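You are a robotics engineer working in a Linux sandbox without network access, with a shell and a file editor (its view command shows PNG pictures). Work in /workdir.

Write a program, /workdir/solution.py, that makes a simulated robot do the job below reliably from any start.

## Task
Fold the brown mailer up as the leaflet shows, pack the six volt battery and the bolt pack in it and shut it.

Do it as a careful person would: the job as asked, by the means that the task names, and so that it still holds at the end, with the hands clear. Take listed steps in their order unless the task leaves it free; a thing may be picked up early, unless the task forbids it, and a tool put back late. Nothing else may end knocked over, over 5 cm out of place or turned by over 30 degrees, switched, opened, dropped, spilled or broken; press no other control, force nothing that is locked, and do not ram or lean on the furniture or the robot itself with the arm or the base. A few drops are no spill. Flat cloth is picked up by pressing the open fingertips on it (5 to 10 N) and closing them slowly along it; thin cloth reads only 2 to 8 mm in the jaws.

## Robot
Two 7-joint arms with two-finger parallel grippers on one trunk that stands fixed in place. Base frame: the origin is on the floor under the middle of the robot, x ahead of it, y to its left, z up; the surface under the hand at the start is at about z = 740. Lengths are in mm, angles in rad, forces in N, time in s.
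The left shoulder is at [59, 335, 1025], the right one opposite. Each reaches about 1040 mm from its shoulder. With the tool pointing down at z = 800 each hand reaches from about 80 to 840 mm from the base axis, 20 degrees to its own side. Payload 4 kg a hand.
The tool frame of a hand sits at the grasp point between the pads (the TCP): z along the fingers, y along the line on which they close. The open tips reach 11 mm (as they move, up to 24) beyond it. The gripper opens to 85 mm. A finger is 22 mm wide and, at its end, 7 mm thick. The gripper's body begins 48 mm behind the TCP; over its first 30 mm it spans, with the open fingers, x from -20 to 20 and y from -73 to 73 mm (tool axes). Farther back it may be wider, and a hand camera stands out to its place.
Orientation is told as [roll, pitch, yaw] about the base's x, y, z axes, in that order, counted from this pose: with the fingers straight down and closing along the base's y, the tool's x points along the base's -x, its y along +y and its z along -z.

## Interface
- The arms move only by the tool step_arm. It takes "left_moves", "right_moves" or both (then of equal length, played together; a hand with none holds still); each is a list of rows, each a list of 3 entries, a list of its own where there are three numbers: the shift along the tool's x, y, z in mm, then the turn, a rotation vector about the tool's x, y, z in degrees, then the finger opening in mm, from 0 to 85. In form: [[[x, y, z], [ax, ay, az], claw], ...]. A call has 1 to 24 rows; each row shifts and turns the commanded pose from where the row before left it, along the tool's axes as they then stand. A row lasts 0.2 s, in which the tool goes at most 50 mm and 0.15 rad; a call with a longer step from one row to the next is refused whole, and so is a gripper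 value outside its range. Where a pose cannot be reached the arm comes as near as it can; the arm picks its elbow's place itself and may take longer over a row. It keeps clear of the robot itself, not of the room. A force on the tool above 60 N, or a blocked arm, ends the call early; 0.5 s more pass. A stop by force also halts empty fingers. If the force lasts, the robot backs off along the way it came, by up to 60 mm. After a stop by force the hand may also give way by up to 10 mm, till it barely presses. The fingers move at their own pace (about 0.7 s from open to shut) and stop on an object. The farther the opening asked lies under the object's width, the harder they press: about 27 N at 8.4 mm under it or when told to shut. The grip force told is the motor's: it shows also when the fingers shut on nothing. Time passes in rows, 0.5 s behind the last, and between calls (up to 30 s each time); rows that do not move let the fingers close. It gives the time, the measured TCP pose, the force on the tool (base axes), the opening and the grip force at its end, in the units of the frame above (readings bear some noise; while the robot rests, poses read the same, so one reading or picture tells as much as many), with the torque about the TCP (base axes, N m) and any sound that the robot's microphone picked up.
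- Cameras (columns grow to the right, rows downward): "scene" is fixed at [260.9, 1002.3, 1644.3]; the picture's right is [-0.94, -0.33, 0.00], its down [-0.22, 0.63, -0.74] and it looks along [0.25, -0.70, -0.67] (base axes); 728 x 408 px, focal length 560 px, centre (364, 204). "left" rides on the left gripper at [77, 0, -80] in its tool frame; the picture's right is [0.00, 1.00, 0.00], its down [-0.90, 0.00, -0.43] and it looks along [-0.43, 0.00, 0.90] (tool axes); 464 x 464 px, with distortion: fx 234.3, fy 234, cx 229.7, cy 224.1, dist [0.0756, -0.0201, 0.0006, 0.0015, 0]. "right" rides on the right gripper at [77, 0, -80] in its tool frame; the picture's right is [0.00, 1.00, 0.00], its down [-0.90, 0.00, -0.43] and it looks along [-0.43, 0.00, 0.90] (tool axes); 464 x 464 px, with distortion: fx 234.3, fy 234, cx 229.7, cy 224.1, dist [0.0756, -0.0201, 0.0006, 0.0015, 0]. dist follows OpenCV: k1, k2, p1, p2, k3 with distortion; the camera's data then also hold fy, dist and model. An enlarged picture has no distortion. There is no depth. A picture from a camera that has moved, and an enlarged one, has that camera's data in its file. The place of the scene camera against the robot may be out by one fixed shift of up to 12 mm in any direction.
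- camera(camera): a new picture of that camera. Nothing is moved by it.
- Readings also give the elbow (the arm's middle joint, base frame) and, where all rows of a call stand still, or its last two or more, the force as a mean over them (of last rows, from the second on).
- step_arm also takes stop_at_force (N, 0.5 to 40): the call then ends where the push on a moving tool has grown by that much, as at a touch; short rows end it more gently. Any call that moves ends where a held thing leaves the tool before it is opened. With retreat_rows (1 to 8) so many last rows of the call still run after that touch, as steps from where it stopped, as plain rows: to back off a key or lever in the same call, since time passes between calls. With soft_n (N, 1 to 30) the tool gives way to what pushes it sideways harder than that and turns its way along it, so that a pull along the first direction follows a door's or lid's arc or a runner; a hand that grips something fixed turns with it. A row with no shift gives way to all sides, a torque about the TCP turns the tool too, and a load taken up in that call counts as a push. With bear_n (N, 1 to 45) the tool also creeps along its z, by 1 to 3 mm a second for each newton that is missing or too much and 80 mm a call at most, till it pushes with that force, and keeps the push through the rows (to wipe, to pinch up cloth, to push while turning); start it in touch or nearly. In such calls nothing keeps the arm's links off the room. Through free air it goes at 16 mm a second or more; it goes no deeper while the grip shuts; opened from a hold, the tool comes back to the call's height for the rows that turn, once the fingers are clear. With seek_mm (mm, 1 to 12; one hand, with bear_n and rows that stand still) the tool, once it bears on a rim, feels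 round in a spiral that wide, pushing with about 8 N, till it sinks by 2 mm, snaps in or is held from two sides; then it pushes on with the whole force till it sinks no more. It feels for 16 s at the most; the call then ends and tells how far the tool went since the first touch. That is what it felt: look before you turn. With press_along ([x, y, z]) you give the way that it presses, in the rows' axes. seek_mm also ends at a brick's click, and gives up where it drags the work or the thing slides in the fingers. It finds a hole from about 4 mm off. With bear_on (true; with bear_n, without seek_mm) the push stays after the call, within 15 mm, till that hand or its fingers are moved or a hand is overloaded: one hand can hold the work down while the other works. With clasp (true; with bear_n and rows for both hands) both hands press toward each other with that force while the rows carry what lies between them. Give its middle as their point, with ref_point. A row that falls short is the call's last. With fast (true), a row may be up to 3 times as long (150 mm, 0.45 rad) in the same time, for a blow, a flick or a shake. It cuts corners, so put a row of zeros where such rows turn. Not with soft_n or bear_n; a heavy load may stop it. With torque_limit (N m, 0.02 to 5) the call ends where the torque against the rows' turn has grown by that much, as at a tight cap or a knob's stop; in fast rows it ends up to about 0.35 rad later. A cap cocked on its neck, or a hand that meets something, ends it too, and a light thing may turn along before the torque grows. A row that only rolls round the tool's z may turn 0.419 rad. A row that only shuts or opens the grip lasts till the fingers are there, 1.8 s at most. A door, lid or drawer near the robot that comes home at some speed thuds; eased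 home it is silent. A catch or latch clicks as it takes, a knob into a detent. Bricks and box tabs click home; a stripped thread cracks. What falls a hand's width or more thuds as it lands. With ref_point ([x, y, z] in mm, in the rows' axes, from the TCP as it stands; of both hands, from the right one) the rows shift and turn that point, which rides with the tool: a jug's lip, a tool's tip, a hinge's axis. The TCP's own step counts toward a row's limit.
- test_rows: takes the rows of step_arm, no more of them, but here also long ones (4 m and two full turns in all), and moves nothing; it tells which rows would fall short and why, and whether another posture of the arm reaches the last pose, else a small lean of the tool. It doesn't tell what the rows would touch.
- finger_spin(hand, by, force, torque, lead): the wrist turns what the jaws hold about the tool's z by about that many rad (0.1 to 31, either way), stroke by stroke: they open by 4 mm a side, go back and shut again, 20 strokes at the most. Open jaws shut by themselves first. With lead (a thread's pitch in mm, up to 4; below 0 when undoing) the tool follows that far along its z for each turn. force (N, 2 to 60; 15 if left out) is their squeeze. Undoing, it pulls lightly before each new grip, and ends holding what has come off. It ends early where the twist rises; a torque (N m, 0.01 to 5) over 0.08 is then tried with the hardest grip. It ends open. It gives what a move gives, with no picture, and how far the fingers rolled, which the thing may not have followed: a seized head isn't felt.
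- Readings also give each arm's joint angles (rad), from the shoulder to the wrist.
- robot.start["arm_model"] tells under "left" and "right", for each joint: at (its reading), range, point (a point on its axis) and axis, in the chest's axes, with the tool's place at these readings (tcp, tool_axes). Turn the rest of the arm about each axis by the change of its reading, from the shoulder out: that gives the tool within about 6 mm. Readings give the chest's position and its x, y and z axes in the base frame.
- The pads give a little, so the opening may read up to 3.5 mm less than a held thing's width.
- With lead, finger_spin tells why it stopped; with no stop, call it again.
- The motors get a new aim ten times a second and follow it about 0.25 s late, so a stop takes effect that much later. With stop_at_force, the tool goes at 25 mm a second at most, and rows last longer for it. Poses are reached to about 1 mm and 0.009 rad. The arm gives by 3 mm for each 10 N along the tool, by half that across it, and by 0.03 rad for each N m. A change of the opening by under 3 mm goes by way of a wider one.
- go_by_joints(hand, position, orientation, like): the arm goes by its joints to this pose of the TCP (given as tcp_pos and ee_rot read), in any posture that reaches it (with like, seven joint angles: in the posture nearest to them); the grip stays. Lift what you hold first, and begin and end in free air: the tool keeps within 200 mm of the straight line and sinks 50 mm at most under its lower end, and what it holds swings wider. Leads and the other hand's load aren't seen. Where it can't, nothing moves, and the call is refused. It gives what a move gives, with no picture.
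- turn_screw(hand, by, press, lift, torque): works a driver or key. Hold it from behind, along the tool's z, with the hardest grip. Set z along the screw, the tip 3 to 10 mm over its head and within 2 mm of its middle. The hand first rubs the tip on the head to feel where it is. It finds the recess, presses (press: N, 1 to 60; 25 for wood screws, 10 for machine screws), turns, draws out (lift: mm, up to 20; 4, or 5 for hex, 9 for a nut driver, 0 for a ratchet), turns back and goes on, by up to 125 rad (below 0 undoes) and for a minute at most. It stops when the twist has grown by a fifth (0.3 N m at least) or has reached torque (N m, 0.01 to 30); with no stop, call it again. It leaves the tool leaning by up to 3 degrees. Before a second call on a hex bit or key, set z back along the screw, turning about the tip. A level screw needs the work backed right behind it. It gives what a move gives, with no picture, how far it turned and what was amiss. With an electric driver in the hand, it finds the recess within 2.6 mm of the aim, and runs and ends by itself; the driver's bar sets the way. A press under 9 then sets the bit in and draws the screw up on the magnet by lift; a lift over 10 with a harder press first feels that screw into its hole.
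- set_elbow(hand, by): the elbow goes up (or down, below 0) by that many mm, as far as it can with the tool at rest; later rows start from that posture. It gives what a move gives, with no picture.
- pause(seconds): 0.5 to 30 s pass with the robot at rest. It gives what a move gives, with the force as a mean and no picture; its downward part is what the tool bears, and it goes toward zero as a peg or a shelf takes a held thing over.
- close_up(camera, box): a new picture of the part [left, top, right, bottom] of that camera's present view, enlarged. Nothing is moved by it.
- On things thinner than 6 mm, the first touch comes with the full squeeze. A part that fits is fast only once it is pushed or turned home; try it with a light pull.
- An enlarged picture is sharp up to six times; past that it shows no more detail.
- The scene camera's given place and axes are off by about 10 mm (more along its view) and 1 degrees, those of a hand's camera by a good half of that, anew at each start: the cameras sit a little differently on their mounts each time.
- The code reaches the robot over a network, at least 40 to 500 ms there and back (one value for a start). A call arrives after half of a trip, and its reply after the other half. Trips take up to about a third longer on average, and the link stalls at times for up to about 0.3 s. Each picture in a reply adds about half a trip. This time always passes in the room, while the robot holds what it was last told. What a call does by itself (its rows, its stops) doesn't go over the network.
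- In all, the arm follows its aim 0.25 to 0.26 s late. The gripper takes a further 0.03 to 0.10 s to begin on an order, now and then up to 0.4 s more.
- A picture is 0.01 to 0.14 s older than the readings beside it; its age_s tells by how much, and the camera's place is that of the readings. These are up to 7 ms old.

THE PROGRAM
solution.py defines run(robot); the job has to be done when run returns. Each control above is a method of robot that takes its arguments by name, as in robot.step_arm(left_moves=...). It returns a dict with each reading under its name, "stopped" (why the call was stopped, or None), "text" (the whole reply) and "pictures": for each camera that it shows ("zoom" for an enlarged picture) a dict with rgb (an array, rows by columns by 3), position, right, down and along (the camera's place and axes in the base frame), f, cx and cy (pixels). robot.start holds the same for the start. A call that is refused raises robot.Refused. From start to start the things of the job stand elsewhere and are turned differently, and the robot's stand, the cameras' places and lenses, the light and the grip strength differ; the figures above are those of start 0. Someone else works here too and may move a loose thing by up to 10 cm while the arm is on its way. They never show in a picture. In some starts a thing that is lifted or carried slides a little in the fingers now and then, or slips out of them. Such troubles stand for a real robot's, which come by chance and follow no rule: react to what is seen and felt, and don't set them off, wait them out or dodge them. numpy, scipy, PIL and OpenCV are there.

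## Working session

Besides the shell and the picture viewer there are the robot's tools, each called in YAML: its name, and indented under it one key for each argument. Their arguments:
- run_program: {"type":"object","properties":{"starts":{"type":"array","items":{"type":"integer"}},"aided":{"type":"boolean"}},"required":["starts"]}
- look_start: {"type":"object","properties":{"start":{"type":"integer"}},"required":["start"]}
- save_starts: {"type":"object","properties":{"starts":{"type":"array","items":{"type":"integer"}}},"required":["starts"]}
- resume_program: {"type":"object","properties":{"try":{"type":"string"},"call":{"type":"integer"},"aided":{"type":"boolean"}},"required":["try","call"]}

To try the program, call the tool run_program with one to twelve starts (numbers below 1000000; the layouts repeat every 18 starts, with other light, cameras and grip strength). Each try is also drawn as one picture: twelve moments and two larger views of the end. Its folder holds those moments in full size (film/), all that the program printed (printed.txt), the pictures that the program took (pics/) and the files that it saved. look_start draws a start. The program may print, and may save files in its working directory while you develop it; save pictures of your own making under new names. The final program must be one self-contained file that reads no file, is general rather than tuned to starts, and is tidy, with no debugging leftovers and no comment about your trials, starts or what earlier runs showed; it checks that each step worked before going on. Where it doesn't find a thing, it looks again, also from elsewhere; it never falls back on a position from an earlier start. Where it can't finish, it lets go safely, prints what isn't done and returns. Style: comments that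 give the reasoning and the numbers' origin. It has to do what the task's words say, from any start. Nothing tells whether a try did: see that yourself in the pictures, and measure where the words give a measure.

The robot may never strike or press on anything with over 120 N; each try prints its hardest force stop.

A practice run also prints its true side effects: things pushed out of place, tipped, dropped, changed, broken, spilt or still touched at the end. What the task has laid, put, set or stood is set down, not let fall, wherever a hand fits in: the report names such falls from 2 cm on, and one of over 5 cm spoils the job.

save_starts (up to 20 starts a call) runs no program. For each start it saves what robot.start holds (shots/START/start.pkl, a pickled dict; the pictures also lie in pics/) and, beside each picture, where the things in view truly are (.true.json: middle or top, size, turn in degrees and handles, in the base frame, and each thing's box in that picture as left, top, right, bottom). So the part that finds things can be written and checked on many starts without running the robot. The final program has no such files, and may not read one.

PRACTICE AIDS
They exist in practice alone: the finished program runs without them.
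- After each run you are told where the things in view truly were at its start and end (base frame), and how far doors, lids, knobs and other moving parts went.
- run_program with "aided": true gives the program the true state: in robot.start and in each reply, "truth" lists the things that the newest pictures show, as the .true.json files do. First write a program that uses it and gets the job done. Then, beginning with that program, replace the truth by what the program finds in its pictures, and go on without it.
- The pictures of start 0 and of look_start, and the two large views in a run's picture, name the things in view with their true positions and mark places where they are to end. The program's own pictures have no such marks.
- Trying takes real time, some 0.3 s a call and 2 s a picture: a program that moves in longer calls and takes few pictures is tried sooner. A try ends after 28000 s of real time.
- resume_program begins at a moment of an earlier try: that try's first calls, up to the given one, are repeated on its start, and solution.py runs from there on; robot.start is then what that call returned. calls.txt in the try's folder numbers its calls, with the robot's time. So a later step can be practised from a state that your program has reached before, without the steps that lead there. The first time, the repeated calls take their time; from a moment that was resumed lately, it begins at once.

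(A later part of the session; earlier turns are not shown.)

```bash
cd /workdir; cat src/c_vision.py
```

```text
# ----------------------------------------------------------------------------
# The things, as convex solids. Sizes are measured on close-ups of them.
# ----------------------------------------------------------------------------

def rectangle(x0, x1, y0, y1):
    return [(x0, y0), (x1, y0), (x1, y1), (x0, y1)]


def prism(outline, z0, z1):
    return np.array([(x, y, z) for z in (z0, z1) for x, y in outline], float)


def blank_panels():
    """name: (parent, point on the crease, its axis, outline), in the flat blank.

    x runs along the box, y from the front wall to the lid; a panel that comes
    in pairs is named with the sign of its x. The card is 3 thick and bends
    about its middle."""
    ear = [(90, 56.5), (136.5, 56.5), (140.3, 60), (140.3, 103), (116, 118), (90, 119.5)]
    wing = [(83, 125), (95, 127.5), (110, 136), (125, 150), (141.5, 170), (141.5, 199), (83, 220)]
    tuck = [(78, 227), (78, 266), (76.3, 274.4), (71.6, 281.6), (64.4, 286.3), (56, 288)]
    panels = {
        "base": (None, 0, X, rectangle(-93.3, 93.3, -54, 54)),
        "front": ("base", -54 * Y, -X, rectangle(-90, 90, -122, -54)),
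        "back": ("base", 54 * Y, X, rectangle(-90, 90, 54, 122)),
        "lid": ("back", 122 * Y, X, rectangle(-83, 83, 122, 227)),
        "tuck": ("lid", 227 * Y, X, tuck + [(-x, y) for x, y in tuck[::-1]])}
    for s in (-1, 1):
        for name, parent, crease, outline in (
                ("front ear", "front", 90, [(x, -y) for x, y in ear]),
                ("back ear", "back", 90, ear),
                ("wing", "lid", 82, wing),
                ("outer", "base", 93.3, rectangle(93.3, 161.3, -55.5, 55.5)),
                ("top", ("outer", s), 161.3, rectangle(161.3, 168.2, -53, 53)),
                ("inner", ("top", s), 168.2, [(168.2, -51), (234.3, -48.2), (234.3, 48.2), (168.2, 51)])):
            panels[name, s] = parent, s * crease * X, -s * Y, [(s * x, y) for x, y in outline]
    return {name: (parent, crease + 1.5 * Z, axis, prism(outline, 0, 3))
            for name, (parent, crease, axis, outline) in panels.items()}


PANELS = blank_panels()


class Thing:
    """A state (x, y, yaw and more) with a shape that the pictures can be held against."""

    def __init__(self, name, colour, size=None):
        self.name, self.colour, self.size = name, colour, size
        self.state = dict.fromkeys(("x", "y", "yaw", "z", "pitch"), 0.0)

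    @property
    def frame(self):
        return Frame(self.state["x"], self.state["y"], self.state["yaw"])

    def shape(self, state):
        length, width, height = self.size
        return [prism(rectangle(-length / 2, length / 2, -width / 2, width / 2), 0, height)]

    def solids(self, state):
        R = rot(Z, state["yaw"]) @ rot(Y, state["pitch"])
        return [vec(state["x"], state["y"], TABLE + state["z"]) + solid @ R.T for solid in self.shape(state)]


class Mailer(Thing):
    """Its state also holds the angle of every crease."""

    def __init__(self):
        super().__init__("mailer", "card")
        self.state.update(dict.fromkeys(PANELS, 0.0))

    def shape(self, state):
        placed, solids = {None: (np.eye(3), np.zeros(3))}, []
        for name, (parent, crease, axis, corners) in PANELS.items():
            R, t = placed[parent]
            Q = cv2.Rodrigues(axis * np.radians(state[name]))[0]
            R, t = placed[name] = R @ Q, t + R @ (crease - Q @ crease)
            solids.append(corners @ R.T + t)
        return solids


# ----------------------------------------------------------------------------
# Seeing. Everything stands out from the table by its hue, so things are placed
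# by fitting their outline to the border between the two colours.
# ----------------------------------------------------------------------------

class View:
    """One picture, rid of its distortion, with its pixels sorted by colour."""

    def __init__(self, camera, picture):
        self.camera = camera
        self.position = np.array(picture["position"], float)
        self.axes = np.array([picture[k] for k in ("right", "down", "along")], float)
        self.f = vec(picture["f"], picture.get("fy", picture["f"]))
        self.c = vec(picture["cx"], picture["cy"]) - 0.5
        rgb = np.asarray(picture["rgb"], np.float32)
        if picture.get("dist") is not None:
            K = np.array([[self.f[0], 0, self.c[0]], [0, self.f[1], self.c[1]], [0, 0, 1]])
            rgb = cv2.undistort(rgb, K, np.array(picture["dist"], float))
        rgb = cv2.GaussianBlur(rgb, (0, 0), 0.9) + 4
        self.size = np.array(rgb.shape[1::-1])
        # Log ratios red/green and green/blue hardly change in shadow.
        self.hue = np.log(rgb[..., :2] / rgb[..., 1:])
        lit = rgb.max(axis=2) > 48          # darker than that is gripper
        if camera.table_hue is None:
            camera.table_hue = self.table_hue(lit)
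        u, v = np.moveaxis(self.hue - camera.table_hue, 2, 0)
        self.table = lit & (np.hypot(u, v) < 0.075)
        # Against the table, card reads (0.3, 0.33), grey and white things (0.15, 0.1),
        # the battery (-0.7, 0.6) and the pack (0.2, 1.3). Each share is 0 on the
        # table, 1 on the thing and a half on its border.
        self.share = {"card": (u + v) / 0.63, "green": (v - u) / 0.9, "yellow": v / 0.9}
        self.mask = {"card": lit & (u + v > 0.47) & (u > 0.2) & (abs(v - 1.15 * u) < 0.17),
                     "green": lit & (v - u > 0.45) & (u < -0.12) & (v > 0.12),
                     "yellow": lit & (v > 0.7) & (u > 0) & (v > 2.3 * u)}
        self.backdrop = {colour: self.table | self.mask["card"] & (colour != "card") for colour in self.mask}
        # 1 where the colour is, -1 where it can't be, 0 where something may hide it.
        self.evidence = {colour: np.float32(mask) - self.backdrop[colour] for colour, mask in self.mask.items()}
        self.borders = {}

    def table_hue(self, lit):
        """The coolest large patch of colour where the work lies."""
        spots = np.mgrid[350:650:8, -560:560:8, TABLE:TABLE + 1].reshape(3, -1).T
        hues = self.sample(self.hue, spots)[self.sample(lit, spots)]
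        warmth = hues.sum(axis=1)
        return np.median(hues[warmth < np.percentile(warmth, 10) + 0.08], axis=0)

    def project(self, points):
        shift, turn = self.camera.error[:3], cv2.Rodrigues(np.radians(self.camera.error[3:]))[0]
        q = ((points - self.position) @ self.axes.T - shift) @ turn
        return self.c + self.f * q[..., :2] / np.maximum(q[..., 2:], 1e-3), q[..., 2]

    def at(self, image, pixels):
        """The image's values at pixels; zero outside of it."""
        inside = ((pixels > -0.5) & (pixels < self.size - 0.5)).all(axis=-1)
        u, v = np.moveaxis(np.where(inside[..., None], pixels + 0.5, 0).astype(int), -1, 0)
        return image[v, u] * inside.reshape(inside.shape + (1,) * (image.ndim - 2))

    def sample(self, image, points):
        return self.at(image, self.project(points)[0])

    def border(self, colour):
        """Points on the colour's border with the backdrop, and their outward normals."""
        if colour not in self.borders:
            share = self.share[colour]
            inner = (share > 0.5).astype(np.uint8)
            v, u = np.nonzero(inner - cv2.erode(inner, cv2.getStructuringElement(cv2.MORPH_CROSS, (3, 3))))
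            slope = np.column_stack([cv2.Sobel(share, cv2.CV_32F, dx, 1 - dx)[v, u] for dx in (1, 0)]) / 8
            steep = np.linalg.norm(slope, axis=1, keepdims=True) + 1e-6
            normals = -slope / steep
            points = np.column_stack([u, v]) + normals * np.minimum((share[v, u, None] - 0.5) / steep, 1)
            keep = (self.at(self.mask[colour], points - 3 * normals)
                    & self.at(self.backdrop[colour], points + 4 * normals))
            self.borders[colour] = points[keep], normals[keep]
        return self.borders[colour]

    def draw(self, solids):
        """The solids' silhouette, and the edges of their hulls as pairs of corner numbers."""
        pixels, depth = self.project(np.vstack(solids))
        image, edges, first = np.zeros(self.size[::-1], np.uint8), [], 0
        for solid in solids:
            own = np.arange(first, first + len(solid))
            first += len(solid)
            if depth[own].min() > 15:
                hull = own[cv2.convexHull(pixels[own].astype(np.float32), returnPoints=False)[:, 0]]
                cv2.fillConvexPoly(image, np.round(pixels[hull] * 16).astype(np.int32), 1, shift=4)
                edges += zip(hull, np.roll(hull, -1))
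        return image, np.array(edges, int).reshape(-1, 2), pixels

    def match(self, colour, solids, gate):
        """Border points within gate pixels of the silhouette, each with its edge."""
        image, edges, pixels = self.draw(solids)
        points, normals = self.border(colour)
        start, run = pixels[edges[:, 0]], pixels[edges[:, 1]] - pixels[edges[:, 0]]
        length = np.linalg.norm(run, axis=1) + 1e-9
        counts = np.minimum(length / 1.5, 600).astype(int)
        edge = np.repeat(np.arange(len(edges)), counts)
        t = (np.arange(len(edge)) - (np.cumsum(counts) - counts)[edge] + 0.5) / counts[edge]
        spots = start[edge] + run[edge] * t[:, None]
        outward = (run / length[:, None])[edge, ::-1] * (1, -1)
        free = self.at(1 - image, spots + 2.5 * outward) > 0
        if not free.any() or not len(points):
            return points[:0], edges[:0]
        # Normals count as well, so that a point does not take an edge that faces away.
        tree = cKDTree(np.hstack([spots, 1.5 * gate * outward])[free])
        distance, nearest = tree.query(np.hstack([points, 1.5 * gate * normals]))
        near = distance < 1.3 * gate
        return points[near], edges[edge[free][nearest[near]]]

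    def offsets(self, corners, points, edges):
        pixels = self.project(corners)[0]
        a, run = pixels[edges[:, 0]], pixels[edges[:, 1]] - pixels[edges[:, 0]]
        d = points - a
        return (d[:, 0] * run[:, 1] - d[:, 1] * run[:, 0]) / (np.linalg.norm(run, axis=1) + 1e-9)


class Camera:
    def __init__(self, name, spread):
        self.name, self.spread, self.table_hue = name, spread, None
        self.error = np.zeros(6)            # shift and turn on its mount, in its own axes


def fit(thing, views, spread, cameras=(), gates=(14, 10, 7, 5, 4, 3, 2.5, 2.5)):
    """Moves the entries of the thing's state named in spread until its outline lies on the border.

    spread tells how far each may be off; the cameras given have their mounting
    error fitted too. Returns how far each entry may still be off."""
    keys = list(spread)
    prior = np.concatenate([[thing.state[k] for k in keys]] + [np.zeros(6) for _ in cameras])
    loose = np.concatenate([list(spread.values())] + [camera.spread for camera in cameras])
    p = np.concatenate([prior[:len(keys)]] + [camera.error for camera in cameras])

    def solids(p):
        thing.state.update(zip(keys, p))
        for camera, error in zip(cameras, p[len(keys):].reshape(-1, 6)):
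            camera.error = error
        return thing.solids(thing.state)

    def offsets(p):
        corners = np.vstack(solids(p))
        return np.concatenate([view.offsets(corners, *pair) for view, pair in zip(views, pairs)])

    for gate in gates:
        pairs = [view.match(thing.colour, solids(p), gate) for view in views]
        r = offsets(p)
        J = np.column_stack([(offsets(p + 0.01 * e) - r) / 0.01 for e in np.eye(len(p))])
        # Neighbouring points err together, so each counts as good to 3 pixels only.
        weighted = J.T / (1 + (2.5 * r / gate) ** 2) / 3 ** 2
        covariance = np.linalg.inv(weighted @ J + np.diag(1 / loose ** 2))
        p = p - covariance @ (weighted @ r + (p - prior) / loose ** 2)
    solids(p)
    return dict(zip(keys, np.sqrt(np.diag(covariance))))


def support(thing, views, state):
    solids = thing.solids(state)
    return sum(cv2.sumElems(view.evidence[thing.colour] * view.draw(solids)[0])[0] for view in views)


def misfit(thing, views, least=200):
    """The share of the thing's silhouette in which the backdrop shows; 1 if under least pixels of it are seen."""
    solids, right, wrong = thing.solids(thing.state), 0, 0
    for view in views:
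        core = cv2.erode(view.draw(solids)[0], np.ones((5, 5), np.uint8)) > 0
        right += np.count_nonzero(core & view.mask[thing.colour])
        wrong += np.count_nonzero(core & view.backdrop[thing.colour])
    return wrong / max(right + wrong, 200) if right >= least else 1.0


def search(thing, views, xs, ys, yaws):
    """Puts the thing at the grid point where most of it falls on its colour."""
    spots = np.vstack([(solid + solid.mean(axis=0) * k) / (1 + k)
                       for solid in thing.shape(thing.state) for k in (0.2, 1.5)])
    spots = spots[::max(1, len(spots) // 150) | 1]
    places = np.array([(x, y, TABLE + thing.state["z"]) for x in xs for y in ys])
    images, best = [view.evidence[thing.colour] for view in views], -np.inf
    for yaw in yaws:
        points = places[:, None] + spots @ rot(Z, yaw).T
        score = sum(view.sample(image, points).sum(axis=1) for view, image in zip(views, images))
        if score.max() > best:
            best = score.max()
            thing.state.update(zip(("x", "y"), places[score.argmax()]), yaw=yaw)
```

```bash
cd /workdir; sed -n 1,330p src/d_job.py
```

```text
# ----------------------------------------------------------------------------
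# Poses of a hand in the mailer's frame, written for its right end (x > 0).
# ----------------------------------------------------------------------------

UPRIGHT = axes(-Z, -Y)                  # closes along the box, camera toward the front wall
ACROSS = axes(-Z, X)                    # closes across the box, camera outward
FROM_SIDE = rot(Y, 55) @ UPRIGHT        # as flat as the knuckles allow over the table
WATCH = tip_at((235, -40, 230), UPRIGHT, 60)


def leaning(way, lean):
    """Fingers pointing down and along a level way, the camera on top."""
    return axes(way * sin(lean) - Z * cos(lean), way * cos(lean) + Z * sin(lean))


def behind_wall(crease, way, angle, radius, R):
    """Shut fingers on the outer face of a wall that has risen by an angle toward a way."""
    along, normal = Z * sin(angle) - way * cos(angle), way * sin(angle) + Z * cos(angle)
    corners = [R[:, 0] * 11 * i + R[:, 1] * 7.5 * j for i in (-1, 1) for j in (-1, 1)]
    lead = max(corners, key=lambda corner: corner @ normal)
    if R[:, 2] @ normal > 0.95:         # lying flat, the outermost corner must stay on the wall
        out = max(corner @ along for corner in corners)
    else:
        out = lead @ along
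    return tip_at(crease + along * (radius - out) - normal * (1.5 + lead @ normal), R)


def behind_flap(crease, turn, angle, radius, R):
    """Shut fingers on the outer face of a flap that swings inward about an upright crease."""
    along, normal = vec(cos(angle), -turn * sin(angle), 0), vec(-sin(angle), -turn * cos(angle), 0)
    return corner_on(crease + along * radius - normal * 1.5, normal, R)


def behind_inner_wall(angle, radius):
    """Shut fingers on the inner wall, tipped inward from the top of the raised side."""
    along, normal = vec(-sin(angle), 0, cos(angle)), vec(-cos(angle), 0, -sin(angle))
    return corner_on(vec(91, 0, 70) + along * radius - normal * 4, normal, rot(Y, 55 - angle / 4) @ UPRIGHT)


def astride_side(angle):
    """Open fingers with one tip on the outer wall and one on the tipped inner wall."""
    slide = (angle - 60) / 10
    inner = vec(90, 0, 70) + vec(-sin(angle), 0, cos(angle)) * (40 + slide) + vec(cos(angle), 0, sin(angle)) * 4.5
    outer = vec(95.5, 0, 35 - slide)
    span = inner - outer
    R = rot(Y, np.degrees(np.arctan2(span[2], -span[0]))) @ UPRIGHT
    return tip_at((inner + outer) / 2, R, min(np.linalg.norm(span), 85))


def on_lid(lid, along, above=0.0):
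    """A point of the lid; at 0 degrees it stands upright over the back wall."""
    return vec(0, 54, 69.5) + rot(X, lid) @ vec(0, above, along)


def on_tuck(lid, tuck, along, above=0.0):
    return on_lid(lid, 105) + rot(X, lid + tuck) @ vec(0, above, along)


def tuck_pinch(lid, tuck, opening=0):
    """The tuck flap held by its end, from the side."""
    return tip_at(on_tuck(lid, tuck, 35) + 58 * X, rot(X, lid + tuck) @ axes(-X, -Z), opening)


def astride_lid(lid, tuck, slack=0):
    """Open fingers with one tip on the lid and one on the tuck flap."""
    a, b = on_lid(lid, 60, 1.5), on_tuck(lid, tuck, 38, 1.5)
    R = rot(X, np.degrees(np.arctan2(a[2] - b[2], a[1] - b[1]))) @ ACROSS
    return tip_at((a + b) / 2 - 10 * X, R, np.linalg.norm(a - b) + slack)


# Inner corners of the blank that face each other, each with the way out of it: beside
# a front ear, and across from it beside the back ear or between wing and tuck flap.
NOTCH_PAIRS = [((vec(140.3 * s, -55.5, 0), vec(s, -1, 0)), other) for s in (-1, 1)
               for other in ((vec(-140.3 * s, 55.5, 0), vec(-s, 1, 0)), (vec(-78 * s, 221.8, 0), vec(-s, 0.7, 0)))]
# Angle of the flap, and how the hand leans outward and to the front there so that
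# its knuckles clear the other panels. Back ears are pushed lower than front ears.
EAR_WAYS = {"back ear": (1, 20, [(-45, 55, -10), (-20, 55, -5), (0, 55, 0), (20, 55, 5), (40, 55, 10),
                                 (60, 50, 20), (80, 42, 27), (100, 32, 30), (120, 22, 30), (140, 12, 30),
                                 (155, 5, 30), (168, 5, 30)]),
            "front ear": (-1, 32, [(-45, 15, 10), (-20, 15, 10), (0, 15, 10), (30, 20, 5), (60, 20, 0),
                                   (90, 20, 0), (120, 15, -5), (140, 10, -8), (152, 5, -10), (162, 5, -10)])}
# The same for a wing, and where its crease is: the lid gives way backward under the push.
WING_WAY = [(-30, 55, -8, 58), (-10, 55, -4, 54), (10, 55, 0, 50), (30, 55, 8, 48), (50, 52, 15, 48),
            (70, 46, 22, 50), (90, 38, 27, 53), (110, 28, 28, 56), (130, 18, 25, 60), (145, 10, 22, 62),
            (156, 5, 20, 62)]


# ----------------------------------------------------------------------------
# The job
# ----------------------------------------------------------------------------

class Job(Arms):
    def __init__(self, robot):
        super().__init__(robot)
        # The mounting errors as the robot's description gives them, with room to spare.
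        self.cameras = {h: Camera(NAME[h], vec(8, 8, 8, 0.6, 0.6, 0.6)) for h in NAME}
        self.cameras["scene"] = Camera("scene", vec(12, 12, 15, 1.2, 1.2, 1.2))
        self.scene = View(self.cameras["scene"], robot.start["pictures"]["scene"])
        self.mailer = Mailer()
        self.items = {LEFT: Thing("battery", "green", (97, 49, 24)),
                      RIGHT: Thing("bolt pack", "yellow", (66, 40, 18))}

    def at(self, pose, side=1):
        return self.mailer.frame.pose(pose, side)

    def work(self, hand, *way, **options):
        """Takes a hand through poses at its own end of the mailer."""
        return self.go(hand, *[self.at(pose, hand) for pose in way], **options)

    def rise(self, hand, by, opening=None):
        self.go(hand, shifted(self.aim[hand], by * Z, opening))

    # ---- looking ----

    def hand_view(self, hand):
        name = NAME[hand]
        return View(self.cameras[hand], self.robot.camera(camera=name)["pictures"][name])

    def scene_view(self, points, margin):
        pixels = self.scene.project(points)[0]
        box = np.clip([pixels.min(axis=0) - margin, pixels.max(axis=0) + margin], 0, self.scene.size)
        picture = self.robot.close_up(camera="scene", box=box.astype(int).ravel().tolist())["pictures"]["zoom"]
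        return View(self.cameras["scene"], picture)

    def views(self, thing):
        corners = np.vstack(thing.solids(thing.state))
        return [self.hand_view(h) for h in NAME] + [self.scene_view(corners, 20)]

    def look(self, *doubts):
        """Updates the mailer from new pictures. Each doubt is a crease and the angles it may have."""
        mailer, state = self.mailer, self.mailer.state
        spread = dict.fromkeys(PANELS, 3) | {crease: 12 for crease, _ in doubts}
        spread |= {"x": 10, "y": 10, "yaw": 5, "base": 0.01}
        views = self.views(mailer)
        for lost in (False, True):
            if lost:
                near = np.arange(-130, 131, 8)
                search(mailer, views, state["x"] + near, state["y"] + near, state["yaw"] + np.arange(-48, 49, 6))
            for crease, angles in doubts:
                # A flap that is hidden keeps its expected angle: each degree off costs 8 pixels.
                state[crease] = max([state[crease], *angles], key=lambda angle: (
                    support(mailer, views, state | {crease: angle}) - 8 * abs(angle - state[crease])))
            self.unsure = fit(mailer, views, spread)
            if misfit(mailer, views) < 0.04:
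                return state
        raise Failed("the mailer does not look as it should")

    def survey(self):
        """Finds everything, and with the flat blank as a target the cameras' mounting errors.

        Pictures from opposite sides tell a camera's error from the blank's place."""
        blank = self.mailer
        for h in NAME:
            self.repose(h, (vec(450, -h * 260, 1120), DOWN))
        for attempt in range(3):
            views = []
            for x, y, z, yaw in ((470, 210, 1060, 180), (450, 240, 1090, 90), (450, 260, 1120, 0)):
                self.travel({h: (vec(x, -h * y, z), rot(Z, -h * yaw) @ DOWN, 85) for h in NAME})
                views += [self.hand_view(h) for h in NAME]
            views.append(self.scene_view(prism(rectangle(200, 800, -300, 300), TABLE, TABLE), 0))
            search(blank, views[-3:], range(250, 780, 16), range(-300, 301, 16), range(0, 360, 10))
            spread = {"x": 30, "y": 30, "yaw": 20}
            fit(blank, views, spread, gates=(24, 16, 12, 10))
            fit(blank, views, spread, list(self.cameras.values()))
            for item in self.items.values():
                search(item, views[-3:], range(180, 800, 10), range(-600, 601, 10), range(0, 180, 30))
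                fit(item, views[-3:], spread)
            if max(misfit(blank, [view], 0) for view in views[:-1]) < 0.04 and misfit(blank, views) < 0.02:
                return self.map_table(views)
        raise Failed("the flat mailer was not found")

    def map_table(self, views):
        """Notes the free table, its near edge and the foot of the leaflet's stand."""
        self.cells = np.moveaxis(np.mgrid[100:900:5, -640:640:5, TABLE:TABLE + 1][..., 0], 0, 2)
        free = np.any([view.sample(view.table | np.any(list(view.mask.values()), axis=0), self.cells)
                       for view in views], axis=0)
        # Closing takes out the dark rims and labels of the things themselves.
        self.free = cv2.morphologyEx(np.uint8(free), cv2.MORPH_CLOSE, np.ones((3, 3), np.uint8)) > 0
        for item in self.items.values():
            self.free |= np.linalg.norm(self.cells - item.frame.origin, axis=2) < 60
        x, middle = self.cells[:, 0, 0], self.free[:, abs(self.cells[0, :, 1]) < 300].mean(axis=1)
        self.near_edge = x[np.argmax(middle > 0.8)]
        self.far_edge = x[np.argmax((middle < 0.85) & (x > self.near_edge + 300) | (x == x[-1]))]

    # ---- the two things to pack ----

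    def grasp_pose(self, hand, lean):
        """Across the item's width, the tips 6 over the table and so clear of the flat card."""
        frame = self.items[hand].frame
        yaw = -hand * (-hand * frame.yaw % 180)
        return tip_at(frame.origin + 6 * Z, rot(Z, yaw) @ rot(Y, -lean) @ DOWN, self.items[hand].size[1])

    def find(self, hand):
        """Looks for the hand's item round its last place, then over the whole table."""
        item, near = self.items[hand], np.arange(-120, 121, 8)
        xs, ys = item.state["x"] + near, item.state["y"] + near
        views = [self.hand_view(hand)]
        for high in ((450, 300), (450, 120), None):
            search(item, views, xs, ys, range(0, 180, 20))
            unsure = fit(item, views, {"x": 20, "y": 20, "yaw": 20})
            if misfit(item, views) < 0.1 and max(unsure.values()) < 4:
                return
            if high:
                self.rise(hand, max(0, 1020 - self.aim[hand][0][2]))
                self.travel({hand: (vec(high[0], -hand * high[1], 1100), DOWN, 85)})
                views = self.views(item)
                xs, ys = range(180, 800, 10), range(-600, 601, 10)
        raise Failed(f"the {item.name} was not found")

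    def holds(self, hand):
        return abs(self.gap(hand) - self.items[hand].size[1]) < 7

    def pick(self, hand, lean):
        item = self.items[hand]
        for attempt in range(8):
            hover = backed(self.grasp_pose(hand, lean), 55, 85)
            self.travel({hand: shifted(hover, 70 * Z)})
            self.go(hand, hover)
            self.find(hand)
            grasp = self.grasp_pose(hand, lean)
            if np.linalg.norm(backed(grasp, 55)[0] - self.aim[hand][0]) > 15:
                continue
            self.travel({hand: backed(grasp, 38, item.size[1] + 28)})
            if not self.go(hand, backed(grasp, 0, item.size[1] + 28), stop_at_force=8):
                self.grip(hand, 0)
                if self.holds(hand):
                    return
                self.grip(hand, 85)
            self.rise(hand, 60)
        raise Failed(f"the {item.name} could not be gripped")

    def parking_place(self, hand):
        """The nearest free spot beyond the 251 that the blank sweeps as it turns."""
        room = cv2.distanceTransform(np.uint8(self.free), cv2.DIST_L2, 5) * 5
        spots = self.cells[(room > 75) & (-hand * self.cells[..., 1] > 420) & (self.cells[..., 0] < 620)]
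        spots = spots[np.linalg.norm(spots - self.mailer.frame.point(44 * Y), axis=1) > 325]
        if not len(spots):
            raise Failed(f"no room to put the {self.items[hand].name} aside")
        return spots[np.linalg.norm(spots - self.items[hand].frame.origin, axis=1).argmin()]

    def make_room(self):
        """Puts both items aside, carried just over the card."""
        for hand, item in self.items.items():
            for attempt in range(5):
                spot = self.parking_place(hand)
                if np.linalg.norm(spot - item.frame.origin) < 30:
                    break
                self.pick(hand, 0)
                self.rise(hand, 10)
                down = tip_at(spot + 6 * Z, rot(Z, -hand * 20) @ DOWN, item.size[1])
                self.travel({hand: shifted(down, 10 * Z, 0)})
                self.go(hand, shifted(down, -Z, 0), stop_at_force=3)
                self.grip(hand, 85)
                self.rise(hand, 90)
                item.state.update(x=spot[0], y=spot[1])
                self.find(hand)
            else:
                raise Failed(f"the {item.name} could not be put aside")

    # ---- front and back wall ----

    def stand_by(self, *hands):
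        for hand in hands:
            self.rise(hand, max(0, 900 - self.aim[hand][0][2]))
        self.travel({h: (vec(self.mailer.state["x"] - 30, -h * 290, 1030), DOWN, 85) for h in hands})

    def press(self, hand, pose, newtons, stay=True):
        """Comes down on the card at a pose that just touches it, and bears on it."""
        self.go(hand, shifted(pose, 25 * Z), shifted(pose, 2 * Z))
        self.bear(hand, newtons, rows=7, stay=stay)

    def lay_blank_across(self):
        """Slides the blank round until its front wall points to the left.

        Then each hand meets one long wall from its own side. Card slips under a
        fingertip as easily as on the table, so it is caged by two opposite notches.
        It turns about the middle of its enclosing circle, 44 behind that of the base."""
        goal = Frame(min(480, self.far_edge - 275), 44, 180)
        for attempt in range(8):
            self.stand_by(LEFT, RIGHT)
            self.look()
            frame = self.mailer.frame
            need, end = wrap(goal.yaw - frame.yaw), goal.point(44 * Y)
            shift = end - frame.point(44 * Y)
            if abs(need) < 7 and np.linalg.norm(shift) < 20:
                return
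            # The line between the hands stays within 55 degrees of the shoulders'.
            strokes = []
            for pair in NOTCH_PAIRS:
                right, left = sorted(pair, key=lambda notch: frame.point(notch[0])[1])
                line = frame.R @ (left[0] - right[0])
                slant = np.degrees(np.arctan2(-line[0], line[1]))
                if abs(slant) < 55:
                    turn = np.clip(need, -55 - slant, 55 - slant)
                    strokes.append((abs(turn) - abs(slant) / 100, turn, {LEFT: left, RIGHT: right}))
            _, turn, notches = max(strokes, key=lambda stroke: stroke[0])

            def tips(clear):
                return {h: frame.point(corner + clear * way) for h, (corner, way) in notches.items()}

            R = {h: rot(Z, -h * 20) @ DOWN for h in NAME}
            self.travel({h: tip_at(p + 90 * Z, R[h]) for h, p in tips(19).items()})
            self.move({h: [tip_at(p + 4 * Z, R[h])] for h, p in tips(19).items()})
            self.move({h: [self.aim[h]] for h in NAME}, still=8, bear_n=2.5)
            # A tip's corners reach 13.3 from its middle.
            ways = {}
            for h, p in tips(13).items():
                caged = vec(*p[:2], self.aim[h][0][2])
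                arc = [end + rot(Z, a) @ (caged + shift - end) for a in np.linspace(0, turn, int(abs(turn) / 5) + 2)]
                ways[h] = [(point, R[h], 0) for point in [caged] + arc]
            self.move(ways, step=20, bear_n=2.5)
            for h in NAME:
                self.settle(h)
            self.move({h: [shifted(self.aim[h], 170 * Z)] for h in NAME})
            place = end - rot(Z, frame.yaw + turn) @ (44 * Y)
            self.mailer.state.update(x=place[0], y=place[1], yaw=frame.yaw + turn)
        raise Failed("the blank could not be turned")

    def lift_front_edge(self, newtons):
        """Lifts the front wall by friction: a fingertip pushes on its 3 mm edge and rises on its arc."""
        R = leaning(Y, 0)
        beside = self.at(tip_at((20, -138, 3), R))          # x = 20 is next to the thumb notch
        self.go(LEFT, shifted(beside, 27 * Z), beside)
        self.go(LEFT, shifted(beside, -8 * Z), step=4, stop_at_force=2)
        start, way = shifted(self.aim[LEFT], -0.6 * Z), self.mailer.frame.R @ Y
        path = [shifted(start, way * d) for d in (0, 3, 6, 6, 6, 6, 6, 6)]
        path += [shifted(start, way * (6 + 68 * (1 - cos(a))) + Z * 68 * sin(a)) for a in (2, *range(5, 51, 5))]
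        self.go(LEFT, *path, bear_n=newtons, press_along=X.tolist())
```

```bash
cd /workdir; sed -n 330,640p src/d_job.py
```

```text
        self.go(LEFT, *path, bear_n=newtons, press_along=X.tolist())
        self.settle(LEFT)
        self.go(LEFT, *[shifted(self.aim[LEFT], 3 * Z - way * d) for d in (10, 45)])

    def fold_front(self):
        """Card springs back by some 60 degrees, so a wall is bent to 153 to rest upright."""
        holder = corner_on(vec(0, 30, 3), -Z, leaning(-Y, 30))
        R = leaning(Y, 35)
        self.travel({LEFT: self.at(tip_at((20, -170, 110), leaning(Y, 0))), RIGHT: self.at(shifted(holder, 110 * Z))})
        self.look()
        self.press(RIGHT, self.at(holder), 30)
        for newtons in (10, 10, 13, 13, 10, 16, 8, 13):
            self.lift_front_edge(newtons)
            if self.look(("front", range(0, 50, 4)))["front"] > 14:
                break
        else:
            raise Failed("the front wall could not be lifted")
        crease = vec(20, -54, 1.5)
        way = [behind_wall(crease, Y, 16, 85, R)] + [behind_wall(crease, Y, a, 57, R) for a in (*range(16, 150, 8), 153)]
        self.go(LEFT, *map(self.at, way))
        self.pause(6)
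        self.go(LEFT, *[self.at(behind_wall(crease, Y, a, 57, R)) for a in range(140, 60, -10)])
        self.move({h: [shifted(self.aim[h], 90 * Z)] for h in NAME})
        self.mailer.state.update(front=85)
        if self.look(("front", range(0, 120, 5)))["front"] < 65:
            raise Failed("the front wall does not stay up")

    def fold_back(self):
        """Tips the blank up by its front wall so that the other hand gets under the lid."""
        pinch = axes(-Z, -X)
        under = leaning(-Y, 85)
        self.travel({LEFT: self.at(tip_at((0, -57, 115), pinch, 45)), RIGHT: self.at(tip_at((-45, 320, 130), under))})
        self.move({LEFT: [self.at(tip_at((0, -55, 33), pinch, 45))], RIGHT: [self.at(tip_at((-45, 320, 70), under))]})
        self.grip(LEFT, 0)
        held = self.mailer.frame.local(self.aim[LEFT][0]), pinch, 0

        def tipped(angle, lift):
            return self.at(shifted(turned(held, -55 * Y, X, angle), lift * Z))

        self.go(LEFT, *[tipped(a, 1.2 * a) for a in np.linspace(7.25, 58, 8)], still=2)
        self.go(RIGHT, self.at(tip_at((-45, 200, 70), under)))
        self.go(LEFT, tipped(50, 20), tipped(35, 1))
        self.grip(LEFT, 45)
        # The far inner wall is the only flat card that the folding lid never sweeps.
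        self.go(LEFT, backed(self.aim[LEFT], 60),
                *[self.at(tip_at(p, pinch, 72)) for p in ((-60, -90, 130), (-202, 0, 130), (-202, 0, 40))])
        self.press(LEFT, self.at(tip_at((-202, 0, 3), pinch, 72)), 35)
        crease = vec(-60, 54, 1.5)
        way = [(35, 165, 85), (50, 150, 85), (65, 120, 80), (80, 90, 75), (90, 57, 70), (105, 57, 65), (120, 57, 65), (135, 57, 65)]
        self.go(RIGHT, *[self.at(behind_wall(crease, -Y, a, r, leaning(-Y, lean))) for a, r, lean in way], step=25)
        # From here on the push itself keeps the base flat, so it can be seen how far it has slid.
        self.mailer.state.update(back=125, front=75)
        self.look(("back", range(80, 150, 5)))
        self.go(RIGHT, *[self.at(behind_wall(crease, -Y, a, 57, leaning(-Y, 65))) for a in (140, 147, 153, 158)])
        self.mailer.state.update(back=150)
        self.look(("back", range(120, 160, 5)))
        self.pause(25)
        self.go(RIGHT, *[self.at(behind_wall(crease, -Y, a, 57, leaning(-Y, 70))) for a in range(140, 69, -10)])
        self.go(RIGHT, shifted(self.aim[RIGHT], self.mailer.frame.R @ vec(0, 100, 30)))
        self.rise(LEFT, 150)
        self.travel({RIGHT: self.at(tip_at((-20, 300, 230), axes(-Z, X), 60))})
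        self.mailer.state.update(back=85)
        if self.look(("back", range(0, 120, 5)))["back"] < 70:
            raise Failed("the back wall does not stay up")

    # ---- ears and sides ----

    def hold_front(self, hand):
        """Pinches the front wall near the hand's own end, leaning out of the other's way."""
        R = rot(Y, 20) @ ACROSS
        self.travel({hand: self.at(tip_at((85, -62, 150), R, 50), hand)})
        self.look()
        self.work(hand, tip_at((60, -62, 100), R, 50), tip_at((55, -58, 36), R, 50), tip_at((55, -54, 36), R, 50))
        self.grip(hand, 0)

    def let_go(self, hand, opening=40):
        self.grip(hand, opening)
        self.settle(hand)
        self.go(hand, backed(self.aim[hand], 100))

    def watch(self, hand):
        self.travel({hand: self.at(WATCH, hand)})

    def face_front(self):
        """Turns the front wall to the robot, so that each hand has one end of the box."""
        self.hold_front(LEFT)
        frame, held = self.mailer.frame, self.aim[LEFT]
        goal = Frame(min(470, self.far_edge - 240), 0, -90)
        turn, shift = wrap(goal.yaw - frame.yaw), goal.origin - frame.origin
        way = [shifted(turned(held, frame.origin, Z, turn * t), shift * t + Z) for t in np.linspace(0, 1, 14)]
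        self.go(LEFT, *way, shifted(way[-1], -Z), step=25)
        self.mailer.state.update(zip(("x", "y", "yaw"), goal.xyt))
        self.watch(RIGHT)
        self.look()

    def fold_ears(self, hand):
        for name, (turn, z, leans) in EAR_WAYS.items():
            way = [behind_flap(vec(90, 54 * turn, z), turn, angle, 35, rot(X, front) @ rot(Y, out) @ UPRIGHT)
                   for angle, out, front in leans]
            self.work(hand, backed(way[0], 110))
            self.work(hand, *way, step=20)
            self.pause(8)
            middle = vec(35, 0, way[-1][0][2] + 5)
            self.work(hand, (middle, way[-1][1], 0), (middle + vec(0, -20, 110), UPRIGHT, 0))
            self.mailer.state[name, hand] = 92
        self.watch(hand)
        self.look(*[((name, hand), range(0, 130, 10)) for name in EAR_WAYS])

    def fold_all_ears(self):
        self.fold_ears(RIGHT)
        self.let_go(LEFT, 50)
        self.watch(LEFT)
        self.hold_front(RIGHT)
        self.fold_ears(LEFT)

    def right_back_wall(self, hand):
        """Pushes the lid upright by its wing; folding the ears has tipped it back."""
        behind = 90 + 140 / np.tan(np.radians(min(self.mailer.state["back"], 85)))
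        self.work(hand, *[tip_at(p, FROM_SIDE) for p in ((185, 0, 150), (185, behind, 140), (120, behind, 140))])
        self.work(hand, tip_at((120, 58, 140), FROM_SIDE), step=15)
        self.work(hand, *[tip_at(p, FROM_SIDE) for p in ((120, 80, 140), (200, 80, 140))])

    def raise_side(self, hand):
        """The other hand tips the box until a finger fits under the flat side, which is then stood up."""
        frame, held, crease = self.mailer.frame, self.aim[-hand], vec(93.3, 0, 1.5)
        self.work(hand, *[tip_at(p, FROM_SIDE) for p in ((200, 0, 150), (265, 0, 60), (255, 0, 14))])
        self.go(-hand, turned(held, frame.point(-94 * hand * X), frame.R @ Y, -11 * hand))
        self.work(hand, tip_at((212, 0, 14), FROM_SIDE))
        self.move({hand: [self.at(behind_wall(crease, -X, 22, 120, FROM_SIDE), hand)], -hand: [held]})
        self.bear(-hand, 12)
        self.mailer.state["outer", hand] = 20
        self.look((("outer", hand), range(0, 40, 4)))
        self.work(hand, *[behind_wall(crease, -X, a, 120, FROM_SIDE) for a in (35, 50, 65, 80)],
                  *[behind_inner_wall(a, 50) for a in range(0, 111, 15)], step=20)
        self.work(hand, behind_inner_wall(75, 55), behind_inner_wall(45, 55), tip_at((170, 0, 120), FROM_SIDE))

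    def lock_side(self, hand):
        """Rolls the inner wall over the ears between open fingers and pushes its tabs into their slots."""
        self.work(hand, shifted(astride_side(60), 85 * X), still=2)
        self.work(hand, astride_side(60), step=20)
        self.bear(-hand, 28)
        self.work(hand, *[astride_side(a) for a in range(75, 151, 15)], step=20)
        clicks = self.clicks
        for opening, z in ((26, 18), (22, 21), (18, 25), (14, 29), (10, 33), (5, 35), (0, 38)):
            self.work(hand, tip_at((95 - max(opening, 10) / 2, 0, z), UPRIGHT, opening))
        for attempt in range(3):
            self.work(hand, tip_at((90, 0, 20), UPRIGHT), step=6)
            self.grip(hand, 40)
            self.work(hand, tip_at((90, 0, 100), UPRIGHT, 40))
            self.work(hand, tip_at((89, 0, 90), UPRIGHT), tip_at((89, 0, 76), UPRIGHT))
            self.bear(hand, 20, rows=6, stay=False)
            self.rise(hand, 30)
            if self.clicks > clicks:
                self.mailer.state.update({(name, hand): 90 for name in ("outer", "top", "inner")})
                return
            self.work(hand, tip_at((85, 0, 100), UPRIGHT, 50), tip_at((85, 0, 35), UPRIGHT, 50))
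            self.work(hand, tip_at((90, 0, 40), UPRIGHT))
            self.grip(hand, 0)
        raise Failed(f"the {NAME[hand]} side did not click home")

    def hold_side(self, hand, lean):
        R = rot(X, lean) @ UPRIGHT
        pinch = tip_at((90, -10, 38), R, 10)
        self.travel({hand: self.at(backed(pinch, 90, 40), hand)})
        self.work(hand, backed(pinch, 0, 40))
        self.grip(hand, 0)

    def fold_left_side(self):
        self.right_back_wall(LEFT)
        self.raise_side(LEFT)
        self.lock_side(LEFT)

    def fold_right_side(self):
        self.let_go(RIGHT, 50)
        self.watch(RIGHT)
        self.look()
        self.hold_side(LEFT, 0)
        self.look()
        self.raise_side(RIGHT)
        self.lock_side(RIGHT)
        self.let_go(LEFT)
        self.travel({h: self.at(WATCH, h) for h in NAME})
        self.look()

    # ---- packing ----

    def slip(self, hand):
        """How far the held item sits toward the lid from the fingers' middle, and how it has tipped."""
        item, tip, frame = self.items[hand], self.tip(hand), self.mailer.frame
        item.state.update(x=tip[0], y=tip[1], z=tip[2] - TABLE - 6, yaw=frame.yaw + 90, pitch=0)
        fit(item, [self.hand_view(hand)], {"x": 10, "y": 1, "z": 3, "pitch": 8}, gates=(30, 20, 14, 10, 7, 5, 4, 3))
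        off, pitch = frame.local(item.frame.origin)[1] - frame.local(tip)[1], item.state["pitch"]
        item.state.update(z=0, pitch=0)
        return off, pitch

    def pack(self, hand):
        """Lays an item across the box, against the back wall so that the tuck flap has room.

        The hand leans away from the lid and from the near side wall."""
        item = self.items[hand]
        x, lean = {LEFT: (25, 5), RIGHT: (42, 14)}[hand]
        level = rot(X, 8) @ UPRIGHT
        R, width = rot(Y, -lean) @ level, item.size[1]

        def carried(point, R):
            return tip_at(point, R, width)[:2] + (0,)

        self.pick(hand, 8)
        self.rise(hand, 12)
        self.travel({hand: self.at(carried((215, 0, 18), level), hand)})
        self.work(hand, carried((200, -10, 100), level))
        self.look()
        off, pitch = self.slip(hand)
        log('slip', off, pitch)
        y, z = 1 - off, 9 + sin(lean) * width / 2
        self.work(hand, carried((x, y - 10, 100), R), carried((x, y, 88), R))
        self.work(hand, carried((x, y, z + 12), R), carried((x, y + 5, z + 6), R), carried((x, y + 5, z - 4), R), stop_at_force=3)
        log('at', self.mailer.frame.local(self.tip(hand)))
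        self.grip(hand, width + 8)
        self.settle(hand)
        self.go(hand, backed(self.aim[hand], 130))
        view = self.hand_view(hand)
        place = self.mailer.frame.point((x * hand, 4, 0))
        item.state.update(x=place[0], y=place[1], z=3)
        fit(item, [view], {"x": 10, "y": 10, "yaw": 10})
        log('packed', self.mailer.frame.local(item.frame.origin), misfit(item, [view]))
        self.watch(hand)
        self.look()

    # ---- the lid ----

    def fold_wing(self, hand):
        way = [behind_flap(vec(82, y, 115), 1, angle, 38, rot(X, front) @ rot(Y, out) @ UPRIGHT)
               for angle, out, front, y in WING_WAY]
        self.hold_side(-hand, 30)
        self.bear(-hand, 20)
        self.look()
        self.work(hand, (vec(215, 0, 170), way[0][1], 0), backed(way[0], 70), way[0])
        self.work(hand, *way, step=20)
        self.pause(4)
        self.work(hand, (vec(25, 20, way[-1][0][2] + 5), way[-1][1], 0), (vec(20, -50, 220), UPRIGHT, 0))
        self.mailer.state["wing", hand] = 92
        self.watch(hand)
        self.look((("wing", hand), range(0, 130, 8)))

    def fold_wings(self):
        self.fold_wing(LEFT)
        self.let_go(RIGHT)
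        self.watch(RIGHT)
        self.look()
        self.fold_wing(RIGHT)

    def lower_lid(self):
        """Bends the tuck flap by its end and lowers the lid with it."""
        self.travel({RIGHT: self.at(shifted(tuck_pinch(0, 0, 45), 110 * X))})
        self.work(RIGHT, tuck_pinch(0, 0, 45))
        self.grip(RIGHT, 0)
        self.work(RIGHT, *[tuck_pinch(0, a) for a in np.linspace(0, 96, 13)])
        self.let_go(LEFT)
        self.watch(LEFT)
        self.mailer.state.update(tuck=92)
        self.look(("tuck", range(60, 110, 5)))
        self.work(RIGHT, *[tuck_pinch(a, 96) for a in np.linspace(0, 50, 8)])
        self.mailer.state.update(lid=50)
        self.look(("lid", range(30, 70, 5)))

    def shut(self):
        self.travel({LEFT: self.at(shifted(astride_lid(50, 100, 14), 110 * Z))})
        self.go(LEFT, self.at(astride_lid(50, 100, 14)), self.at(astride_lid(50, 100, 3)))
        self.grip(RIGHT, 14)
        self.go(RIGHT, backed(self.aim[RIGHT], 60), shifted(backed(self.aim[RIGHT], 130, 0), 40 * Z))
        self.look(("tuck", range(60, 120, 5)), ("lid", range(30, 70, 5)))
        self.travel({RIGHT: self.at(tip_at((170, 95, 110), FROM_SIDE))})
        self.work(RIGHT, *[tip_at(p, FROM_SIDE) for p in ((130, 95, 35), (0, 95, 35), (0, 67, 35))])
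        self.look(("tuck", range(60, 120, 5)), ("lid", range(30, 70, 5)))
        for lid, tuck in ((50, 103), (50, 110), (50, 116), (55, 116), (60, 116), (65, 114), (70, 110)):
            self.go(LEFT, self.at(astride_lid(lid, tuck)))
        self.mailer.state.update(lid=68, tuck=112)
        self.look(("tuck", range(60, 120, 5)), ("lid", range(50, 80, 5)))
        self.go(LEFT, *[self.at(tip_at(on_lid(a, 62, 1.5) + vec(-10, -39, 0), ACROSS, 78)) for a in (70, 77, 84, 90)], step=15)
        self.bear(LEFT, 14, rows=6)
        self.work(RIGHT, *[tip_at(p, FROM_SIDE) for p in ((0, 95, 35), (130, 95, 35), (200, 95, 140))])
        self.pause(8)
        self.rise(LEFT, 100)
        self.travel({h: self.at(WATCH, h) for h in NAME})
        self.mailer.state.update(lid=90, tuck=90)
        self.look(("lid", range(40, 95, 5)), ("tuck", range(40, 120, 5)))

    def steps(self):
        return [("finding the things", self.survey),
                ("making room", self.make_room),
                ("laying the blank ready", self.lay_blank_across),
                ("folding the front wall", self.fold_front),
                ("folding the back wall", self.fold_back),
                ("turning the mailer", self.face_front),
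                ("folding the ears", self.fold_all_ears),
                ("folding the left side", self.fold_left_side),
                ("folding the right side", self.fold_right_side),
                ("packing the battery", lambda: self.pack(LEFT)),
                ("packing the bolt pack", lambda: self.pack(RIGHT)),
                ("folding the lid's wings", self.fold_wings),
                ("lowering the lid", self.lower_lid),
                ("shutting the lid", self.shut)]
```

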